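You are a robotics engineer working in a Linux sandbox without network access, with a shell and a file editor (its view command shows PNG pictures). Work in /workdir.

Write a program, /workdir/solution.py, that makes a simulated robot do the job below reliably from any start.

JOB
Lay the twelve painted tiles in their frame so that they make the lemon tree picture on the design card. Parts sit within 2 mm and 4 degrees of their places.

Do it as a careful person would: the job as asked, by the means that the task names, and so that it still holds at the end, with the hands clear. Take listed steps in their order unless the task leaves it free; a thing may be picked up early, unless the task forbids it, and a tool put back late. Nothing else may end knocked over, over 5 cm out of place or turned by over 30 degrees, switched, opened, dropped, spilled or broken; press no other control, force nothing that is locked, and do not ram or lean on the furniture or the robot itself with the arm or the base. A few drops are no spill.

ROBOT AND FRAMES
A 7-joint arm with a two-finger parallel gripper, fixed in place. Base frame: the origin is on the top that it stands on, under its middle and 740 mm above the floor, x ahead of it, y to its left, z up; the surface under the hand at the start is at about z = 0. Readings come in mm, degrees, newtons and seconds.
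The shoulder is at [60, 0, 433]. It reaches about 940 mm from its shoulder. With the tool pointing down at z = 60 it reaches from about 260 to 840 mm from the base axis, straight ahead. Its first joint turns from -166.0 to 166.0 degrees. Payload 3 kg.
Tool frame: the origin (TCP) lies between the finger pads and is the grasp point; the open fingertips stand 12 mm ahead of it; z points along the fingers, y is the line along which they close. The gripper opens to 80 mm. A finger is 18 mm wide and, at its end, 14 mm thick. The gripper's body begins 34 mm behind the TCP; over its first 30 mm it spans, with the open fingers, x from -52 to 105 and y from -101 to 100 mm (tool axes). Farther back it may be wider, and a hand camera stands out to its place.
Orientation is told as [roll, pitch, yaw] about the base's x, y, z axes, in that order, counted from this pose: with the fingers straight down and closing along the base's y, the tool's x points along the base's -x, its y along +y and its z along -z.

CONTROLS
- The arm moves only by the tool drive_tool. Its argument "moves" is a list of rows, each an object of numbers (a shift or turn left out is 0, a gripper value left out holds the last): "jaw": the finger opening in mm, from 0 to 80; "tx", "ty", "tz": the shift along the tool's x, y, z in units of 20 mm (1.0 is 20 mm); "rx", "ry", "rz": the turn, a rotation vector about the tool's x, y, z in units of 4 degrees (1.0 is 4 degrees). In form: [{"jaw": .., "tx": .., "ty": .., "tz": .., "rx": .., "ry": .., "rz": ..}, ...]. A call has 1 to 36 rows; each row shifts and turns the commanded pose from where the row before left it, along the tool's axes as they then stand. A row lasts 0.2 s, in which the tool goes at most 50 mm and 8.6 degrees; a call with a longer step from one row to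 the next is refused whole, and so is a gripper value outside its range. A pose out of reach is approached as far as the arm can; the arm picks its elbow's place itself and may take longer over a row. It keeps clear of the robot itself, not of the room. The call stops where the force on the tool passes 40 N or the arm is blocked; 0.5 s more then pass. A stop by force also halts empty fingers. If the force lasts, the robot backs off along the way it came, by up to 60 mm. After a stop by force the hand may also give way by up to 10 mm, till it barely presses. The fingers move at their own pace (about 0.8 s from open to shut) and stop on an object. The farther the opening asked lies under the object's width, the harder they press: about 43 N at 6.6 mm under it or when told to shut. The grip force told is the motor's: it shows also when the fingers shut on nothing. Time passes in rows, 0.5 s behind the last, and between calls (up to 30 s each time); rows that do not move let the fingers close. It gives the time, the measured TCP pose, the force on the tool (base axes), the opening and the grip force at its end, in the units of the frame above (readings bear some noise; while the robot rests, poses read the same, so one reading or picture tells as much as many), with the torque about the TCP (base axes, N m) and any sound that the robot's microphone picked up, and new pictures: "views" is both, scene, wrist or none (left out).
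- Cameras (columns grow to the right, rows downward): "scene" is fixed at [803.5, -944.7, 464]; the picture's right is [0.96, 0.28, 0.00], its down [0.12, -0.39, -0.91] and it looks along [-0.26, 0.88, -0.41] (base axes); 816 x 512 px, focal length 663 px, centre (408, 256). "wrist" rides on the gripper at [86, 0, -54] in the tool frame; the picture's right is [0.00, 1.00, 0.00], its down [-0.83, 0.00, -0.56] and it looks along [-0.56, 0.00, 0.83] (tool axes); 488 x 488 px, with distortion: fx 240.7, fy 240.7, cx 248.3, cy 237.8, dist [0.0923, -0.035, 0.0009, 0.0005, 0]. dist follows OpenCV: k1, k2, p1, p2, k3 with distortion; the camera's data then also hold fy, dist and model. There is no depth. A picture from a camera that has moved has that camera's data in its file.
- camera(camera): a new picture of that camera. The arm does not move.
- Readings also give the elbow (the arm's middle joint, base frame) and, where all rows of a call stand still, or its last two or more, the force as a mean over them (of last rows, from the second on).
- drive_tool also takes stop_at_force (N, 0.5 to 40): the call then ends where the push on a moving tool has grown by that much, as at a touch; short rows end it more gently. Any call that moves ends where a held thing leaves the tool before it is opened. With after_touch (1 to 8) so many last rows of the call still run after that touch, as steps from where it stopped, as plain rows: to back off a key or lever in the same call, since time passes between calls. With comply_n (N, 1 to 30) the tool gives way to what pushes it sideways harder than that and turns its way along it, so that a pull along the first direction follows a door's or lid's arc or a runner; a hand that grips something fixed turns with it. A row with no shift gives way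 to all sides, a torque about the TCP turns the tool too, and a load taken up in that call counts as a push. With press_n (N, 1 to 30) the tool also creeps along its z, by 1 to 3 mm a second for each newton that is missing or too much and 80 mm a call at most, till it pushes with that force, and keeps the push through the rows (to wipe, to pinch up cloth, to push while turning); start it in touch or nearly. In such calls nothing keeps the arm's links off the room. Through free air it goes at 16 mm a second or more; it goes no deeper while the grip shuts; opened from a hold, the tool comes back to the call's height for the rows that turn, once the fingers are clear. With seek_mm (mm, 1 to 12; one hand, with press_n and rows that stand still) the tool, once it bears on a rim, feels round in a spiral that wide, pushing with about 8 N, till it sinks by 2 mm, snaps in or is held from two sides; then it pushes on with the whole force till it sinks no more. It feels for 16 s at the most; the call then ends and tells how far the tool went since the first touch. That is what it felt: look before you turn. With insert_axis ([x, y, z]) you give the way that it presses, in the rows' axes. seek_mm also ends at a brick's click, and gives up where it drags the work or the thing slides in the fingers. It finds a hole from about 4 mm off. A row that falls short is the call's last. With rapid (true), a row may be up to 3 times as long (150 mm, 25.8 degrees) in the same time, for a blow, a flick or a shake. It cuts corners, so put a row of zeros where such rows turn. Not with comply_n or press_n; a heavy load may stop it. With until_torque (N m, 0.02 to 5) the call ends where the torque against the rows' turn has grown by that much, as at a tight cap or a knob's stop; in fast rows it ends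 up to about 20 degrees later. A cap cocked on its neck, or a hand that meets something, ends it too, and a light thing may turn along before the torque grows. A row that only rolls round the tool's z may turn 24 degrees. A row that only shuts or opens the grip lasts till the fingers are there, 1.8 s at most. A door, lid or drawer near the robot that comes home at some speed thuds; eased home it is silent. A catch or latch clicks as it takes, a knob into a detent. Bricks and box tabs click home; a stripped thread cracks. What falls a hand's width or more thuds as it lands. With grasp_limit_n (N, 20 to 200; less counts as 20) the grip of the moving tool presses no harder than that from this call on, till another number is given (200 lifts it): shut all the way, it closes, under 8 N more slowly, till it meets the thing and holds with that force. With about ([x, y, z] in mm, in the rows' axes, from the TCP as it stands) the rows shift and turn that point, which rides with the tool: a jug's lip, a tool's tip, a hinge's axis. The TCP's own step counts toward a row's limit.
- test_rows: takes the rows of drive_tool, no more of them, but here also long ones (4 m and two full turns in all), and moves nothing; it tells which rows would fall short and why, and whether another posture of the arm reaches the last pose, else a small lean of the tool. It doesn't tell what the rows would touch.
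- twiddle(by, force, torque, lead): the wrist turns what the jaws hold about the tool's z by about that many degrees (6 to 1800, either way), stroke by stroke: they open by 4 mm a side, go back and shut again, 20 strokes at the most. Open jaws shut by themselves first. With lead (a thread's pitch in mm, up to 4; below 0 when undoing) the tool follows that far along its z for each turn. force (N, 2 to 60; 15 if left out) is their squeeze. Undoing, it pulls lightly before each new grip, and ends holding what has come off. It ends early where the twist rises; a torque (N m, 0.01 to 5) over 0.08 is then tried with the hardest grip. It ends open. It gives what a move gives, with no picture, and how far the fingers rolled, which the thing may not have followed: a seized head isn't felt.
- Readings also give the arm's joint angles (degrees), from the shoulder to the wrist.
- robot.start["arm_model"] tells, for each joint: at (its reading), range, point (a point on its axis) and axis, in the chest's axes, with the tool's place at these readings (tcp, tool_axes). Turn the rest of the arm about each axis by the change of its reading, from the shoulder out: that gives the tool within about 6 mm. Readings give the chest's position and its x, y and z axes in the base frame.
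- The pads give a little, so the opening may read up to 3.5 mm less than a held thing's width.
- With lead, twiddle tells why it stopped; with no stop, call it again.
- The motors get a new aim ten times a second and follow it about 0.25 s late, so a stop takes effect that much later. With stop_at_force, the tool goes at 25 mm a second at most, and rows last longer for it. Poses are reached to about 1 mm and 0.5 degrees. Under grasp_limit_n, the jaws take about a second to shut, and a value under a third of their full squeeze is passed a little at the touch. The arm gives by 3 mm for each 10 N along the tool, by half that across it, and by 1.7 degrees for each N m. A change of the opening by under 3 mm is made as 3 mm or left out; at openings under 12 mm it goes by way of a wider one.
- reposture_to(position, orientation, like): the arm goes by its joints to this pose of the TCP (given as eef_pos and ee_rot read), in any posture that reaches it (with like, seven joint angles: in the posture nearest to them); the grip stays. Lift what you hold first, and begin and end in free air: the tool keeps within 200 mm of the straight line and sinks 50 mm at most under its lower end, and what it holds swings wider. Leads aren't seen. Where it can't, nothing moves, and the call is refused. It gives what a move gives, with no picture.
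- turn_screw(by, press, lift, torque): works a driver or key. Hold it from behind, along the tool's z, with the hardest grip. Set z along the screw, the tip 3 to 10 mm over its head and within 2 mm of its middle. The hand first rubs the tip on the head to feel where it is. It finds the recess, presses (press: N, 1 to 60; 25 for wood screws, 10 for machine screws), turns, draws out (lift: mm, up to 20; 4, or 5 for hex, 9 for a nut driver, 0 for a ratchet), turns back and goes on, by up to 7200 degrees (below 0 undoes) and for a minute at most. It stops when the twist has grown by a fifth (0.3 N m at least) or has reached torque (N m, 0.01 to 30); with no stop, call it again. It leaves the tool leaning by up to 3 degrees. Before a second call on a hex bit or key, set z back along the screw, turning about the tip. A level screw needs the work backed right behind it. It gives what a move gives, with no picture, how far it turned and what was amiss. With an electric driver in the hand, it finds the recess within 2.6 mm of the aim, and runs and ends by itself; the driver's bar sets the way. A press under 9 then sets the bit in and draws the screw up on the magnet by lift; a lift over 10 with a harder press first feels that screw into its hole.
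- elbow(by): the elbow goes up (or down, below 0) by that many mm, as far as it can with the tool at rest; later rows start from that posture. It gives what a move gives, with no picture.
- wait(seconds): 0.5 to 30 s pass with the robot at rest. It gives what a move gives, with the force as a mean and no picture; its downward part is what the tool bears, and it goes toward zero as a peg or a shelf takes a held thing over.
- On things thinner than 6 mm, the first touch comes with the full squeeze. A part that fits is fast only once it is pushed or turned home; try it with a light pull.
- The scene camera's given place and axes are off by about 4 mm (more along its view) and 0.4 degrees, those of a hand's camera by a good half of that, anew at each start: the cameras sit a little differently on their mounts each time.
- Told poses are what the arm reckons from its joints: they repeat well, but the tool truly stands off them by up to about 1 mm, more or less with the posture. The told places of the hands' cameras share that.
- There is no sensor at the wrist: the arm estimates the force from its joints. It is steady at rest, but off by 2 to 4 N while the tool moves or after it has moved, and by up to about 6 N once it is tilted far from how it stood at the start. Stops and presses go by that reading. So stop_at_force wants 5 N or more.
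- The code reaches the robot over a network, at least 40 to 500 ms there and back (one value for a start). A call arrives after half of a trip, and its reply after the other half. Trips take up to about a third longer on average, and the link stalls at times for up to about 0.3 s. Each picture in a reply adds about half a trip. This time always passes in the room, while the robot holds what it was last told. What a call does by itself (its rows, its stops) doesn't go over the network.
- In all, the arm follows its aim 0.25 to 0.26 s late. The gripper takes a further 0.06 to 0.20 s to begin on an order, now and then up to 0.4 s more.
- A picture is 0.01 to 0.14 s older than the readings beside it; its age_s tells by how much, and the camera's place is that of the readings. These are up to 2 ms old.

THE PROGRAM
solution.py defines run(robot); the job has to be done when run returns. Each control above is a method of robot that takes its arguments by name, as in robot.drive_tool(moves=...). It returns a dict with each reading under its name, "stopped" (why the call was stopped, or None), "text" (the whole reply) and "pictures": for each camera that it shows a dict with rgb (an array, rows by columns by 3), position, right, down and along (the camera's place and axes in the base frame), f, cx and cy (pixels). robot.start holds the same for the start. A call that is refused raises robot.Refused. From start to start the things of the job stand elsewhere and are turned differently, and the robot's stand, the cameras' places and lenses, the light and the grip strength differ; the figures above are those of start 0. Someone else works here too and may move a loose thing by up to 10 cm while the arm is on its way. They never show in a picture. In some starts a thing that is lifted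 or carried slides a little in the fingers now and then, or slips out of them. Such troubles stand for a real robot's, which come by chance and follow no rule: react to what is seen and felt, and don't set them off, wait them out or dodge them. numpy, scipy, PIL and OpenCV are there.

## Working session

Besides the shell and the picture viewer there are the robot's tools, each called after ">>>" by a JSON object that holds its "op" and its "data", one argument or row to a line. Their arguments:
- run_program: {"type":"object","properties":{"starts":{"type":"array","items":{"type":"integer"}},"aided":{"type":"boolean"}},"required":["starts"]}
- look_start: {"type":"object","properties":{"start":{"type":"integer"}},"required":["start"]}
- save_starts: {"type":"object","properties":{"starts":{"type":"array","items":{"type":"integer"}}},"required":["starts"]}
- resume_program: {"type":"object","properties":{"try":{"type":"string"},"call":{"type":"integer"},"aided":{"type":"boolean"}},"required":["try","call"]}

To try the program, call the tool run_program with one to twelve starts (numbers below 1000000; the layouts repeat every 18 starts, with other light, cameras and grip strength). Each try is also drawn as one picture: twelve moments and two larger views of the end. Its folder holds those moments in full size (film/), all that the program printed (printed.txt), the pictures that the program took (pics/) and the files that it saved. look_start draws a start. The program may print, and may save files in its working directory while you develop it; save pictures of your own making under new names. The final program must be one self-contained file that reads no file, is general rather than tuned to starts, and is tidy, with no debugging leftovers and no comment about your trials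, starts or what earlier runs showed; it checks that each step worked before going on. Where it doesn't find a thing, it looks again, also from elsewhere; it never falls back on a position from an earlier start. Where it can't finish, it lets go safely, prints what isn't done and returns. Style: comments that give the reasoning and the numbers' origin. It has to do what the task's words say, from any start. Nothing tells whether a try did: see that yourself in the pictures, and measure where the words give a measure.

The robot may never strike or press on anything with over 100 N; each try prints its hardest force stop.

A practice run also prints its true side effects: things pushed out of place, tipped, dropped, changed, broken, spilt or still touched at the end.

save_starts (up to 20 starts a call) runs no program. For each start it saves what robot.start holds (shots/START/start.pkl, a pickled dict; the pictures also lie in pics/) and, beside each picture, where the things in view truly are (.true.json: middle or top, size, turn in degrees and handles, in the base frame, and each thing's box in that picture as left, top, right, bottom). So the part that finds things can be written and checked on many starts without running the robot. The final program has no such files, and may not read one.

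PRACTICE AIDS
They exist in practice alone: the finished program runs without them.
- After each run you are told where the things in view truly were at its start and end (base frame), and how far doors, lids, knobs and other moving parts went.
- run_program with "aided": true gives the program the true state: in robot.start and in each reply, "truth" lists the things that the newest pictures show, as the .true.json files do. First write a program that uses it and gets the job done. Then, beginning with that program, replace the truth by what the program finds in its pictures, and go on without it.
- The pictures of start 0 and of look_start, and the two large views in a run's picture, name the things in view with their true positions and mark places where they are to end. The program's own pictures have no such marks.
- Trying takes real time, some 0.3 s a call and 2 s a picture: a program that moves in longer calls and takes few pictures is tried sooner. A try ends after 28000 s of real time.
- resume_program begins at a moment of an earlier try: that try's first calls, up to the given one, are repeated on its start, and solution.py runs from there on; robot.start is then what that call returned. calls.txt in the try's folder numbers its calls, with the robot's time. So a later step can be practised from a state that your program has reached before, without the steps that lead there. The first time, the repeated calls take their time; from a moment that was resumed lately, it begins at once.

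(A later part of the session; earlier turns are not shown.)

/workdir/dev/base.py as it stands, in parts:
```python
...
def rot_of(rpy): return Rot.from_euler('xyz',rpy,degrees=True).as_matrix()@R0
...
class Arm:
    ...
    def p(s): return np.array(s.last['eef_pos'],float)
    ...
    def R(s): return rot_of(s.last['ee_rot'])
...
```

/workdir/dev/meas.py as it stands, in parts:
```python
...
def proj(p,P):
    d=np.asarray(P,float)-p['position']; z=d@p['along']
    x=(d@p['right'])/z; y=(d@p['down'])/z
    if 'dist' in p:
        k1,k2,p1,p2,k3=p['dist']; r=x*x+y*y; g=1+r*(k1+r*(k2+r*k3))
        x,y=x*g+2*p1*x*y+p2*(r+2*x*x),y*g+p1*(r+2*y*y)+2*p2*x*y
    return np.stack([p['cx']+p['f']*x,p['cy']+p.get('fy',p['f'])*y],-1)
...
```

>>> {"op": "run_program", "data": {
  "starts": [0],
  "aided": true
}}

```text
start 0: the program ran to its end; ended at 126 s after 85 calls; force stops 0; side effects: none; picture: runs/005_start0/film.png
truly, at the start (base frame, mm): tile frame middle [534.0, -112.0, 10.0], turned 46.0 degrees; painted tile middle [809.0, -359.0, 6.0], turned 31.0 degrees; painted tile middle [260.0, -29.0, 6.0], turned -82.0 degrees; painted tile middle [839.0, -259.0, 6.0], turned 136.0 degrees; painted tile middle [536.0, 153.0, 6.0], turned -55.0 degrees; painted tile middle [584.0, -339.0, 6.0], turned 32.0 degrees; painted tile middle [671.0, -369.0, 6.0], turned -134.0 degrees; painted tile middle [339.0, -91.0, 6.0], turned 50.0 degrees; painted tile middle [291.0, 140.0, 6.0], turned 22.0 degrees; painted tile middle [739.0, -212.0, 7.0], turned 89.0 degrees; painted tile middle [386.0, 29.0, 7.0], turned -78.0 degrees; painted tile middle [500.0, -427.0, 7.0], turned -124.0 degrees; painted tile middle [412.0, 132.0, 7.0], turned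 131.0 degrees; design card middle [763.0, 46.0, 133.0], turned -41.0 degrees
truly, at the end (base frame, mm): tile frame middle [514.0, -194.0, 10.0], turned 43.0 degrees; painted tile middle [809.0, -359.0, 6.0], turned 31.0 degrees; painted tile middle [260.0, -29.0, 6.0], turned -82.0 degrees; painted tile middle [839.0, -259.0, 6.0], turned 136.0 degrees; painted tile middle [536.0, 153.0, 6.0], turned -55.0 degrees; painted tile middle [584.0, -339.0, 6.0], turned 32.0 degrees; painted tile middle [671.0, -369.0, 6.0], turned -134.0 degrees; painted tile middle [339.0, -91.0, 6.0], turned 50.0 degrees; painted tile middle [291.0, 140.0, 6.0], turned 22.0 degrees; painted tile middle [739.0, -212.0, 7.0], turned 89.0 degrees; painted tile middle [386.0, 29.0, 7.0], turned -78.0 degrees; painted tile middle [500.0, -427.0, 7.0], turned -124.0 degrees; painted tile middle [412.0, 132.0, 7.0], turned 131.0 degrees
0.5, 2.5] q [3.8, 84.0, -40.1, 66.1, 98.6, 22.9, 117.7] None t 93.3
go [ 789.2 -349.5   36.3] -> [768.8, -345.3, 38.2] [0.5, 34.7, 159.9] F [-0.4, 0.8, 1.8] q [-1.1, 81.2, -31.5, 65.1, 90.6, 17.6, 118.2] None t 95.0
go [ 699.  -306.3   36.3] -> [699.6, -305.8, 36.3] [0.2, 35.2, 154.7] F [0.4, -0.9, 2.5] q [2.2, 69.8, -25.5, 82.9, 114.9, 10.3, 93.0] None t 98.0
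[{'name': 'painted tile', 'centre': [809.0, -359.0, 6.0], 'size': [54.0, 54.0, 12.0], 'yaw': 31.0, 'tilt': 0, 'foot_top_z': [0.0, 12.0]}, {'name': 'painted tile', 'centre': [839.0, -259.0, 6.0], 'size': [54.0, 54.0, 12.0], 'yaw': 136.0, 'tilt': 0, 'foot_top_z': [0.0, 12.0]}, {'name': 'painted tile', 'centre': [584.0, -339.0, 6.0], 'size': [54.0, 54.0, 13.0], 'yaw': 32.0, 'tilt': 0, 'foot_top_z': [0.0, 13.0]}, {'name': 'painted tile', 'centre': [671.0, -369.0, 6.0], 'size': [54.0, 54.0, 13.0], 'yaw': -134.0, 'tilt': 0, 'foot_top_z': [0.0, 13.0]}, {'name': 'painted tile', 'centre': [500.0, -427.0, 7.0], 'size': [54.0, 54.0, 13.0], 'yaw': -124.0, 'tilt': 0, 'foot_top_z': [0.0, 13.0]}]
go [ 699.  -306.3   80. ] -> [698.6, -306.5, 80.7] [-0.3, 34.8, 153.9] F [-0.2, -1.0, 1.9] q [2.2, 62.7, -24.7, 88.8, 107.9, 9.7, 97.5] None t 99.6
go [ 450 -150  120] -> [450.1, -149.9, 119.9] [0.0, 0.0, 60.1] F [0.2, 0.8, -0.5] q [-30.7, 38.4, 13.8, 116.1, 161.5, -27.6, 116.6] None t 103.8
go [339. -91.  50.] -> [443.4, -148.4, 115.8] [0.1, -0.1, 56.1] F [0.5, -0.8, -0.2] q [-29.8, 38.1, 12.4, 117.4, 162.8, -26.3, 119.5] None t 104.7
go [339. -91.  15.] -> [364.4, -196.2, 54.8] [8.2, -10.2, 32.5] F [1.0, -0.8, 0.6] q [-60.7, 48.1, 23.4, 119.8, 164.8, -21.1, 117.6] None t 123.0
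go [339.  -91.   52.8] -> [364.5, -196.2, 54.9] [8.2, -10.2, 32.5] F [1.0, -0.9, 0.6] q [-60.7, 48.0, 23.4, 119.8, 164.8, -21.1, 117.6] None t 123.9
go [ 339.  -171.    52.8] -> [363.7, -197.4, 54.9] [8.2, -10.2, 32.0] F [-0.3, 0.2, 0.4] q [-60.9, 48.0, 23.4, 119.8, 164.9, -21.0, 117.8] None t 124.9
[{'name': 'painted tile', 'centre': [260.0, -29.0, 6.0], 'size': [54.0, 54.0, 12.0], 'yaw': -82.0, 'tilt': 0, 'foot_top_z': [0.0, 12.0]}, {'name': 'painted tile', 'centre': [339.0, -91.0, 6.0], 'size': [54.0, 54.0, 13.0], 'yaw': 50.0, 'tilt': 0, 'foot_top_z': [0.0, 13.0]}, {'name': 'painted tile', 'centre': [291.0, 140.0, 6.0], 'size': [54.0, 54.0, 13.0], 'yaw': 22.0, 'tilt': 0, 'foot_top_z': [0.0, 13.0]}]
go [ 339. -171.   80.] -> [362.9, -197.9, 55.1] [8.1, -10.6, 32.0] F [0.2, -0.6, 2.0] q [-61.8, 48.0, 23.8, 120.2, 164.8, -20.6, 117.3] None t 126.2
```

```bash
cd /workdir; sed -e 's/stopped in row.*got/STOP/' runs/005_start0/printed.txt | cut -c1-190 | head -64
```

```text
go [ 480 -250  120] -> [480.2, -249.9, 119.6] [0.0, -0.1, 0.0] F [0.5, 0.4, 1.4] q [-21.5, 27.9, -7.2, 136.8, 12.6, 15.8, -39.9] None t 2.9
 [20.  0.  0.] err [ 0.   0.5 -0.2] [-0.1, 0.0, -0.1]
 [-20.   0.   0.] err [-0.1  0.3  0.1] [-0.1, -0.1, -0.1]
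 [ 0. 20.  0.] err [0.2 0.4 0. ] [-0.1, 0.0, -0.2]
 [  0. -20.   0.] err [0.1 0.4 0. ] [0.0, 0.0, -0.1]
 [ 0.  0. 20.] err [-0.6  0.9  0.1] [-0.1, 0.0, -0.1]
 [  0.   0. -20.] err [0.4 0.5 0.5] [-0.1, -0.1, -0.1]
 [  0.   0. -10.] err [-0.4  0.5  0.4] [-0.1, 0.0, -0.1]
 [  0.   0. -10.] err [0.1 0.7 0.4] [-0.1, 0.0, -0.1]
 [ 0.  0. -3.] err [ 0.   0.3 -0.1] [-0.1, 0.0, -0.1]
 [ 0.  0. -3.] err [0.1 0.4 0.4] [-0.1, 0.0, -0.1]
 [ 0.  0. -3.] err [ 0.3  0.4 -0.1] [-0.1, 0.0, -0.1]
 [ 0.  0. -3.] err [0.5 0.4 0.7] [-0.1, 0.0, -0.1]
 [ 0.  0. -1.] err [0.1 0.6 0.4] [-0.1, 0.0, -0.1]
 [ 0.  0. -1.] err [0.4 0.5 0.4] [-0.1, 0.0, -0.1]
 [ 0.  0. -1.] err [0.3 0.3 0.3] [-0.1, 0.0, -0.1]
 [1. 0. 0.] err [-0.5  0.3  0.5] [-0.1, 0.0, -0.1]
 [1. 0. 0.] err [-0.8  0.7  0.5] [-0.1, 0.0, -0.1]
 [-1.  0.  0.] err [0.2 0.7 0.6] [-0.1, 0.0, -0.1]
 [-1.  0.  0.] err [0.3 0.4 0.4] [-0.1, 0.0, -0.1]
 [0. 1. 0.] err [-0.1  0.4  0.2] [-0.1, 0.0, -0.1]
 [ 0. -1.  0.] err [0.3 0.4 0.2] [-0.1, 0.0, -0.1]
 [2. 0. 0.] err [-0.1  1.   0.4] [-0.1, 0.0, -0.1]
 [-2.  0.  0.] err [0.  0.1 0.3] [-0.1, 0.0, -0.1]
 [0. 2. 0.] err [0.4 0.4 0.3] [-0.1, 0.0, -0.1]
 [ 0. -2.  0.] err [-0.1 -0.2  0.5] [-0.1, 0.0, -0.1]
slow [ 0.  0. 10.] err [0.3 0.8 0.2] [-0.1, 0.0, -0.1]
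slow [  0.   0. -10.] err [0.2 0.6 0.7] [-0.1, 0.0, -0.1]
slow [ 0.  0. 10.] err [-0.2  0.5  0.9] [-0.1, 0.0, -0.1]
slow [  0.   0. -10.] err [-0.4  0.   0.5] [-0.1, 0.0, -0.1]
slow [ 0.  0. 10.] err [0.  0.4 0.3] [-0.1, 0.0, -0.1]
slow [  0.   0. -10.] err [-0.2  0.   0. ] [-0.1, 0.0, -0.1]
go [ 690 -420  230] -> [690.0, -419.6, 229.9] [0.2, 0.3, 14.9] F [-0.8, -0.1, -0.7] q [-29.9, 51.6, -5.6, 69.6, 5.1, 59.3, -50.9] None t 45.8
go [ 690 -420  230] -> [690.4, -420.1, 230.1] [0.4, -0.1, -75.1] F [0.8, -0.5, -0.1] q [-20.3, 53.1, -20.1, 70.0, 18.8, 59.6, 32.7] None t 49.5
go [ 690 -420  230] -> [691.5, -419.4, 230.0] [0.0, 0.1, -178.6] F [-1.3, -0.1, 1.2] q [5.2, 86.8, -86.2, 65.1, 85.6, 87.8, 118.9] None t 54.1
jaw 0 0.0 33.3 [690.6, -419.7, 230.1] [-0.2, 0.6, 0.6]
go [ 673.7 -294.2  120. ] -> [690.6, -419.7, 230.1] [-0.1, 0.0, -178.7] F [-0.2, 0.6, 0.7] q [5.2, 86.7, -86.0, 65.3, 85.4, 87.8, 118.9] None t 57.0
go [ 673.7 -294.2  120. ] -> [690.3, -418.4, 229.4] [0.0, 0.1, -178.7] F [-0.7, -0.5, 0.9] q [5.7, 89.5, -89.8, 65.7, 89.5, 90.0, 118.7] None t 58.0
0 0 would fall short: row 1, 2, 3, 4, 5, 6, 7 (row 1: joint 7 at its end (1 is at the shoulder); short by 35.0 mm and 4.0 degrees; no clear posture reaches the last pose from here)
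0 10 would fall short: row 1, 2, 3, 4, 5, 6, 7 (row 1: joint 7 at its end (1 is at the shoulder); short by 35.0 mm and 4.0 degrees; no clear posture reaches the last pose from here)
0 20 would fall short: row 1, 2, 3, 4, 5, 6, 7 (row 1: joint 7 at its end (1 is at the shoulder); short by 34.0 mm and 4.0 degrees; no clear posture reaches the last pose from here)
0 30 would fall short: row 1, 2, 3, 4, 5, 6 (row 1: joint 7 at its end (1 is at the shoulder); short by 39.0 mm and 4.0 degrees; no clear posture reaches the last pose from here)
15 0 would fall short: row 1, 2, 3, 4, 5, 6, 7 (row 1: joint 7 at its end (1 is at the shoulder); short by 34.0 mm and 4.0 degrees; no clear posture reaches the last pose from here)
15 10 would fall short: row 1, 2, 3, 4, 5, 6, 7 (row 1: joint 7 at its end (1 is at the shoulder); short by 33.0 mm and 4.0 degrees; no clear posture reaches the last pose from here)
15 20 would fall short: row 1, 2, 3, 4, 5, 6, 7 (row 1: joint 7 at its end (1 is at the shoulder); short by 33.0 mm and 4.0 degrees; another posture of the arm reaches the last pose)
15 30 would fall short: row 1, 2, 3, 4, 5, 6 (row 1: joint 7 at its end (1 is at the shoulder); short by 39.0 mm and 5.0 degrees; another posture of the arm reaches the last pose)
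25 0 would fall short: row 1, 2, 3, 4, 5, 6, 7 (row 1: joint 7 at its end (1 is at the shoulder); short by 34.0 mm and 5.0 degrees; another posture of the arm reaches the last pose)
25 10 would fall short: row 1, 2, 3, 4, 5, 6, 7 (row 1: joint 7 at its end (1 is at the shoulder); short by 33.0 mm and 5.0 degrees; another posture of the arm reaches the last pose)
25 20 would fall short: row 1, 2, 3, 4, 5, 6, 7 (row 1: joint 7 at its end (1 is at the shoulder); short by 33.0 mm and 5.0 degrees; another posture of the arm reaches the last pose)
25 30 would fall short: row 1, 2, 3, 4, 5, 6 (row 1: joint 7 at its end (1 is at the shoulder); short by 39.0 mm and 6.0 degrees; another posture of the arm reaches the last pose)
35 0 would fall short: row 1, 2, 3, 4, 5, 6 (row 1: joint 7 at its end (1 is at the shoulder); short by 34.0 mm and 6.0 degrees; another posture of the arm reaches the last pose)
35 10 would fall short: row 1, 2, 3, 4, 5, 6 (row 1: joint 7 at its end (1 is at the shoulder); short by 33.0 mm and 6.0 degrees; another posture of the arm reaches the last pose)
35 20 would fall short: row 1, 2, 3, 4, 5 (row 1: joint 7 at its end (1 is at the shoulder); short by 32.0 mm and 6.0 degrees; another posture of the arm reaches the last pose)
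35 30 would fall short: row 1, 2, 3, 4, 5 (row 1: joint 7 at its end (1 is at the shoulder); short by 31.0 mm and 6.0 degrees; another posture of the arm reaches the last pose)
45 0 would fall short: row 1, 2, 3, 4 (row 1: joint 7 at its end (1 is at the shoulder); short by 28.0 mm and 6.0 degrees; another posture of the arm reaches the last pose)
45 10 would fall short: row 1, 2, 3 (row 1: joint 7 at its end (1 is at the shoulder); short by 27.0 mm and 6.0 degrees; another posture of the arm reaches the last pose)
45 20 would fall short: row 1, 2, 3 (row 1: joint 7 at its end (1 is at the shoulder); short by 26.0 mm and 6.0 degrees; another posture of the arm reaches the last pose)
45 30 would fall short: row 1, 2, 3 (row 1: joint 7 at its end (1 is at the shoulder); short by 25.0 mm and 5.0 degrees; another posture of the arm reaches the last pose)
go [ 718.8 -315.8   70. ] -> [691.9, -413.8, 223.7] [0.4, 1.6, -179.6] F [-0.8, -2.1, 0.5] q [7.5, 88.1, -86.9, 68.4, 88.3, 86.7, 118.7] None t 64.1
go [ 789.2 -349.5   45. ] -> [693.0, -412.2, 221.2] [0.4, 1.6, -179.6] F [0.5, -0.5, 0.6] q [7.6, 88.2, -86.7, 68.3, 88.3, 86.5, 118.9] None t 65.8
go [ 789.2 -349.5   15. ] -> [767.1, -344.3, 38.8] [0.7, 34.4, 160.9] F [0.6, -0.5, 2.5] q [3.8, 84.0, -40.1, 66.1, 98.6, 22.9, 117.7] None t 93.3
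go [ 789.2 -349.5   36.3] -> [768.8, -345.3, 38.2] [0.5, 34.7, 159.9] F [-0.4, 0.8, 1.8] q [-1.1, 81.2, -31.5, 65.1, 90.6, 17.6, 118.2] None t 95.0
go [ 699.  -306.3   36.3] -> [699.6, -305.8, 36.3] [0.2, 35.2, 154.7] F [0.4, -0.9, 2.5] q [2.2, 69.8, -25.5, 82.9, 114.9, 10.3, 93.0] None t 98.0
[{'name': 'painted tile', 'centre': [809.0, -359.0, 6.0], 'size': [54.0, 54.0, 12.0], 'yaw': 31.0, 'tilt': 0, 'foot_top_z': [0.0, 12.0]}, {'name': 'painted tile', 'centre': [839.0, -259.0, 6
```

```bash
cd /workdir; python3 - <<'E'
import pickle,glob,cv2,numpy as np
for f in sorted(glob.glob('runs/005_start0/shot_*.pkl')):
    d=pickle.load(open(f,'rb')); print(f[-6:-4],d['state']['time'],[ (t['centre'],t['yaw']) for t in d['truth'] if t['name']=='tile frame'])
im=cv2.imread('runs/005_start0/film.png'); cv2.imwrite('dev/t.png',im[:600])
import sys; sys.path.insert(0,'dev')
from meas import proj
from base import rot_of
ims=[]
for i in (0,1):
    d=pickle.load(open(f'runs/005_start0/shot_{i:02d}.pkl','rb')); p=d['pic']; P=np.array(d['state']['eef_pos']); R=rot_of(d['state']['ee_rot'])
    c=proj(p,P+[0,0,70]); M=np.float32([[2.2,0,-2.2*c[0]+400],[0,2.2,-2.2*c[1]+330]])
    o=cv2.warpAffine(p['rgb'][:,:,::-1],M,(800,600),flags=cv2.INTER_CUBIC)
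    for k in range(-120,121,20):
        for j in range(-160,21,20):
            q=proj(p,P+R@(np.array([k,0,j]) if i==0 else np.array([0,k,j])))*2.2+M[:,2]
            cv2.circle(o,tuple(np.int32(q)),3 if k==0 or j==0 else 1,(0,0,255),-1)
    ims.append(o)
cv2.imwrite('dev/t2.png',np.hstack(ims))
E
```

```text
00 45.8 [([514.0, -194.0, 10.0], 43.0)]
01 49.5 [([514.0, -194.0, 10.0], 43.0)]
02 54.1 [([514.0, -194.0, 10.0], 43.0)]
03 64.1 [([514.0, -194.0, 10.0], 43.0)]
04 64.1 [([514.0, -194.0, 10.0], 43.0)]
05 65.8 [([514.0, -194.0, 10.0], 43.0)]
06 93.3 [([514.0, -194.0, 10.0], 43.0)]
07 93.3 [([514.0, -194.0, 10.0], 43.0)]
08 98.0 [([514.0, -194.0, 10.0], 43.0)]
09 124.9 [([514.0, -194.0, 10.0], 43.0)]
```

View /workdir/dev/t.png

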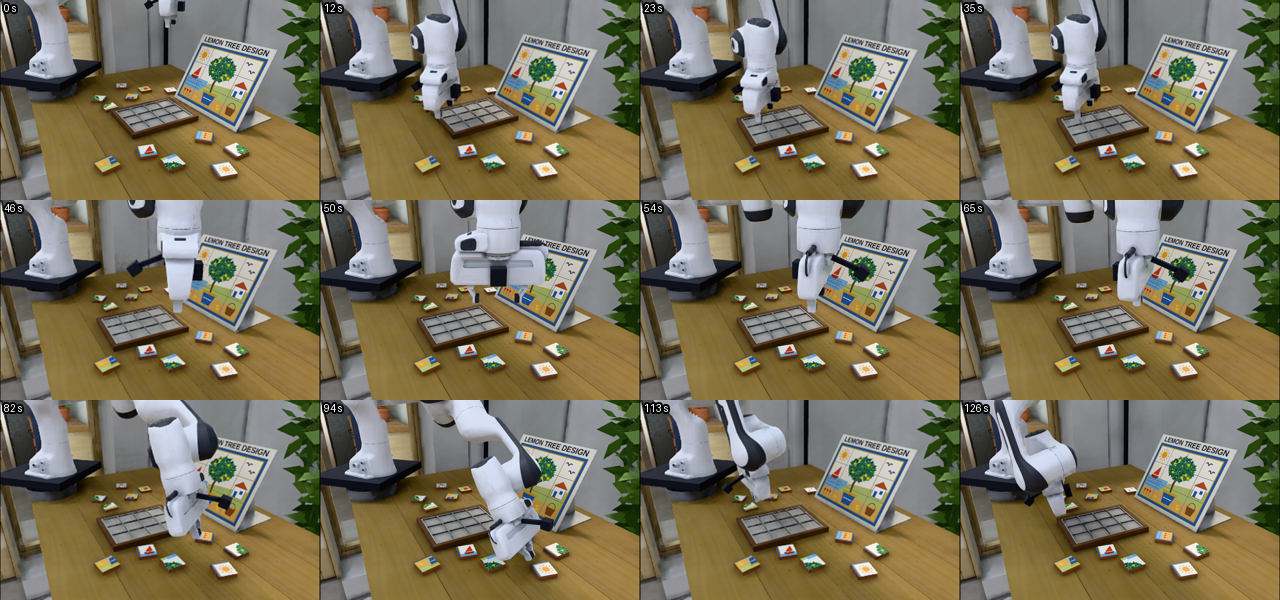

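View /workdir/dev/t2.png

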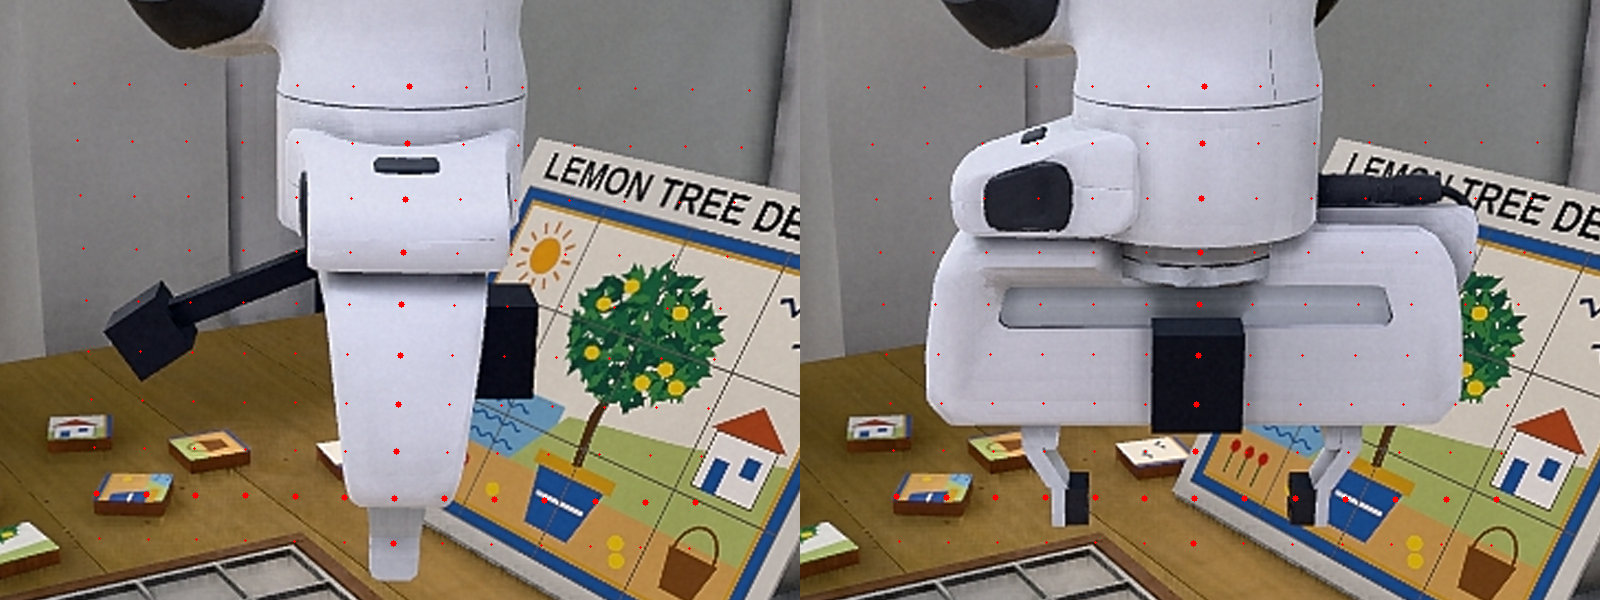

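```bash
cd /workdir; cat > dev/geo.py <<'E'
import pickle, numpy as np, cv2, sys
from scipy.optimize import least_squares
from scipy.ndimage import map_coordinates
from scipy.spatial.transform import Rotation as Rot
sys.path.insert(0,'dev')
from meas import proj
from base import rot_of
for s in (0,1,2,3):
    d=pickle.load(open(f'shots/{s}/start.pkl','rb')); w=d['pictures']['wrist']; R=rot_of(d['ee_rot'])
    print('mount',(R.T@(w['position']-d['eef_pos'])).round(1),(R.T@w['along']).round(3),(R.T@w['right']).round(3))
pics=[pickle.load(open(f'runs/003_start0/shot_{i:02d}.pkl','rb'))['pic'] for i in (0,1,2,3,5,6,8)]
def fix(p,m):
    A=np.stack([p['right'],p['down'],p['along']],1); q=dict(p)
    q['position']=p['position']+A@m[:3]; A=A@Rot.from_rotvec(np.radians(m[3:])).as_matrix()
    q['right'],q['down'],q['along']=A.T; return q
# edge samples: (cx,cy,nx,ny,kind,t)
S=[]
for i in range(4):
  for j in range(3):
    for n in ((1,0),(-1,0),(0,1),(0,-1)):
      for t in (-18,-6,6,18):
        S.append((i-1.5,j-1,*n,0,t))
        if (i+n[0]) in(-1,4) or (j+n[1]) in(-1,3): S.append((i-1.5,j-1,*n,1,t))
S=np.array(S,float)
def pts(x,dn=0,dt=0):
    h=np.where(S[:,4]==0,x[10],x[11])+dn
    l=S[:,:2]*x[9]+S[:,2:4]*h[:,None]+S[:,[3,2]]*(S[:,5]+dt)[:,None]
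    a=np.radians(x[2]); M=np.array([[np.cos(a),-np.sin(a)],[np.sin(a),np.cos(a)]])
    return np.c_[l@M.T+x[:2],np.full(len(S),18.)]
x=np.array([534,-112,46,0,0,0,0,0,0,58,27.8,32.3])
for reach in (3,2.5,1.5,1.0,.8):
    obs=[]
    for p in pics:
        q=fix(p,x[3:9]); g=p['rgb'].astype(float).mean(2)
        ds=np.linspace(-reach,reach,31)
        pr=np.array([np.mean([map_coordinates(g,proj(q,pts(x,d,t))[:,::-1].T,order=1) for t in(-4,-2,0,2,4)],0) for d in ds]).T
        gr=np.gradient(pr,axis=1)*np.where(S[:,4]==0,1,-1)[:,None]/(ds[1]-ds[0])
        from scipy.ndimage import gaussian_filter1d
        gr=gaussian_filter1d(gr,0.3/(ds[1]-ds[0]),axis=1,mode='nearest')
        k=gr.argmax(1); uv=proj(q,pts(x,ds[k])); tt=proj(q,pts(x,ds[k],1))-uv; n=tt[:,::-1]*[1,-1]; n/=np.linalg.norm(n,axis=1)[:,None]
        ok=(k>0)&(k<30)&(gr.max(1)>10)&(uv.min(1)>5)&(uv[:,0]<483)&(uv[:,1]<300)
        obs.append((uv,n,ok))
    def res(x): return np.concatenate([((proj(fix(p,x[3:9]),pts(x))-uv)*n).sum(1)[ok] for p,(uv,n,ok) in zip(pics,obs)])
    r=least_squares(res,x,loss='soft_l1',f_scale=.3); x=r.x
    print(x.round(2),len(r.fun),np.median(np.abs(r.fun)).round(3))
np.save('dev/mount0.npy',x[3:9])
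p=fix(pickle.load(open('runs/003_start0/shot_09.pkl','rb'))['pic'],x[3:9])
a=np.radians(-41); u=np.array([np.cos(a),np.sin(a),0]); v=np.array([-u[1],u[0],0]); tl=np.radians(62)
X,Y=np.meshgrid(np.arange(-200,200,.4),np.arange(320,-20,-.4))
P=np.array([763,46,0])-96.5*v+X[...,None]*u+Y[...,None]*(np.cos(tl)*v+[0,0,np.sin(tl)])
m=proj(p,P).astype(np.float32); o=cv2.remap(p['rgb'],m[...,0],m[...,1],cv2.INTER_CUBIC)
cv2.imwrite('dev/t.png',o[:,:,::-1])
E
python3 dev/geo.py
```

```text
mount [ 85.8  -0.8 -54.8] [-0.562  0.001  0.827] [-0.     1.    -0.001]
mount [ 86.1  -0.1 -54.6] [-0.562 -0.002  0.827] [-0.001  1.     0.001]
mount [ 85.   -0.4 -54.7] [-0.561 -0.001  0.828] [-0.001  1.     0.   ]
mount [ 84.9  -0.1 -54.9] [-0.562 -0.001  0.827] [-0.001  1.     0.   ]
[ 5.3416e+02 -1.1348e+02  4.6250e+01  9.4000e-01  1.5400e+00  1.5400e+00
  2.2000e-01 -1.0000e-02  1.0000e-02  5.7980e+01  2.7870e+01  3.2150e+01] 799 0.308
[ 5.3421e+02 -1.1370e+02  4.6410e+01  1.4300e+00  1.3800e+00  2.8600e+00
  1.9000e-01 -1.1000e-01 -3.0000e-02  5.7830e+01  2.7600e+01  3.1730e+01] 1226 0.253
[ 5.3420e+02 -1.1369e+02  4.6420e+01  1.4200e+00  1.4100e+00  2.8900e+00
  2.0000e-01 -1.0000e-01 -3.0000e-02  5.7820e+01  2.7590e+01  3.1740e+01] 1207 0.248
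[ 5.3419e+02 -1.1370e+02  4.6440e+01  1.3800e+00  1.5000e+00  2.9900e+00
  2.4000e-01 -9.0000e-02 -6.0000e-02  5.7780e+01  2.7570e+01  3.1730e+01] 1091 0.228
[ 5.3416e+02 -1.1372e+02  4.6510e+01  1.3400e+00  1.5200e+00  3.0700e+00
  2.6000e-01 -8.0000e-02 -1.4000e-01  5.7760e+01  2.7560e+01  3.1690e+01] 962 0.219
```

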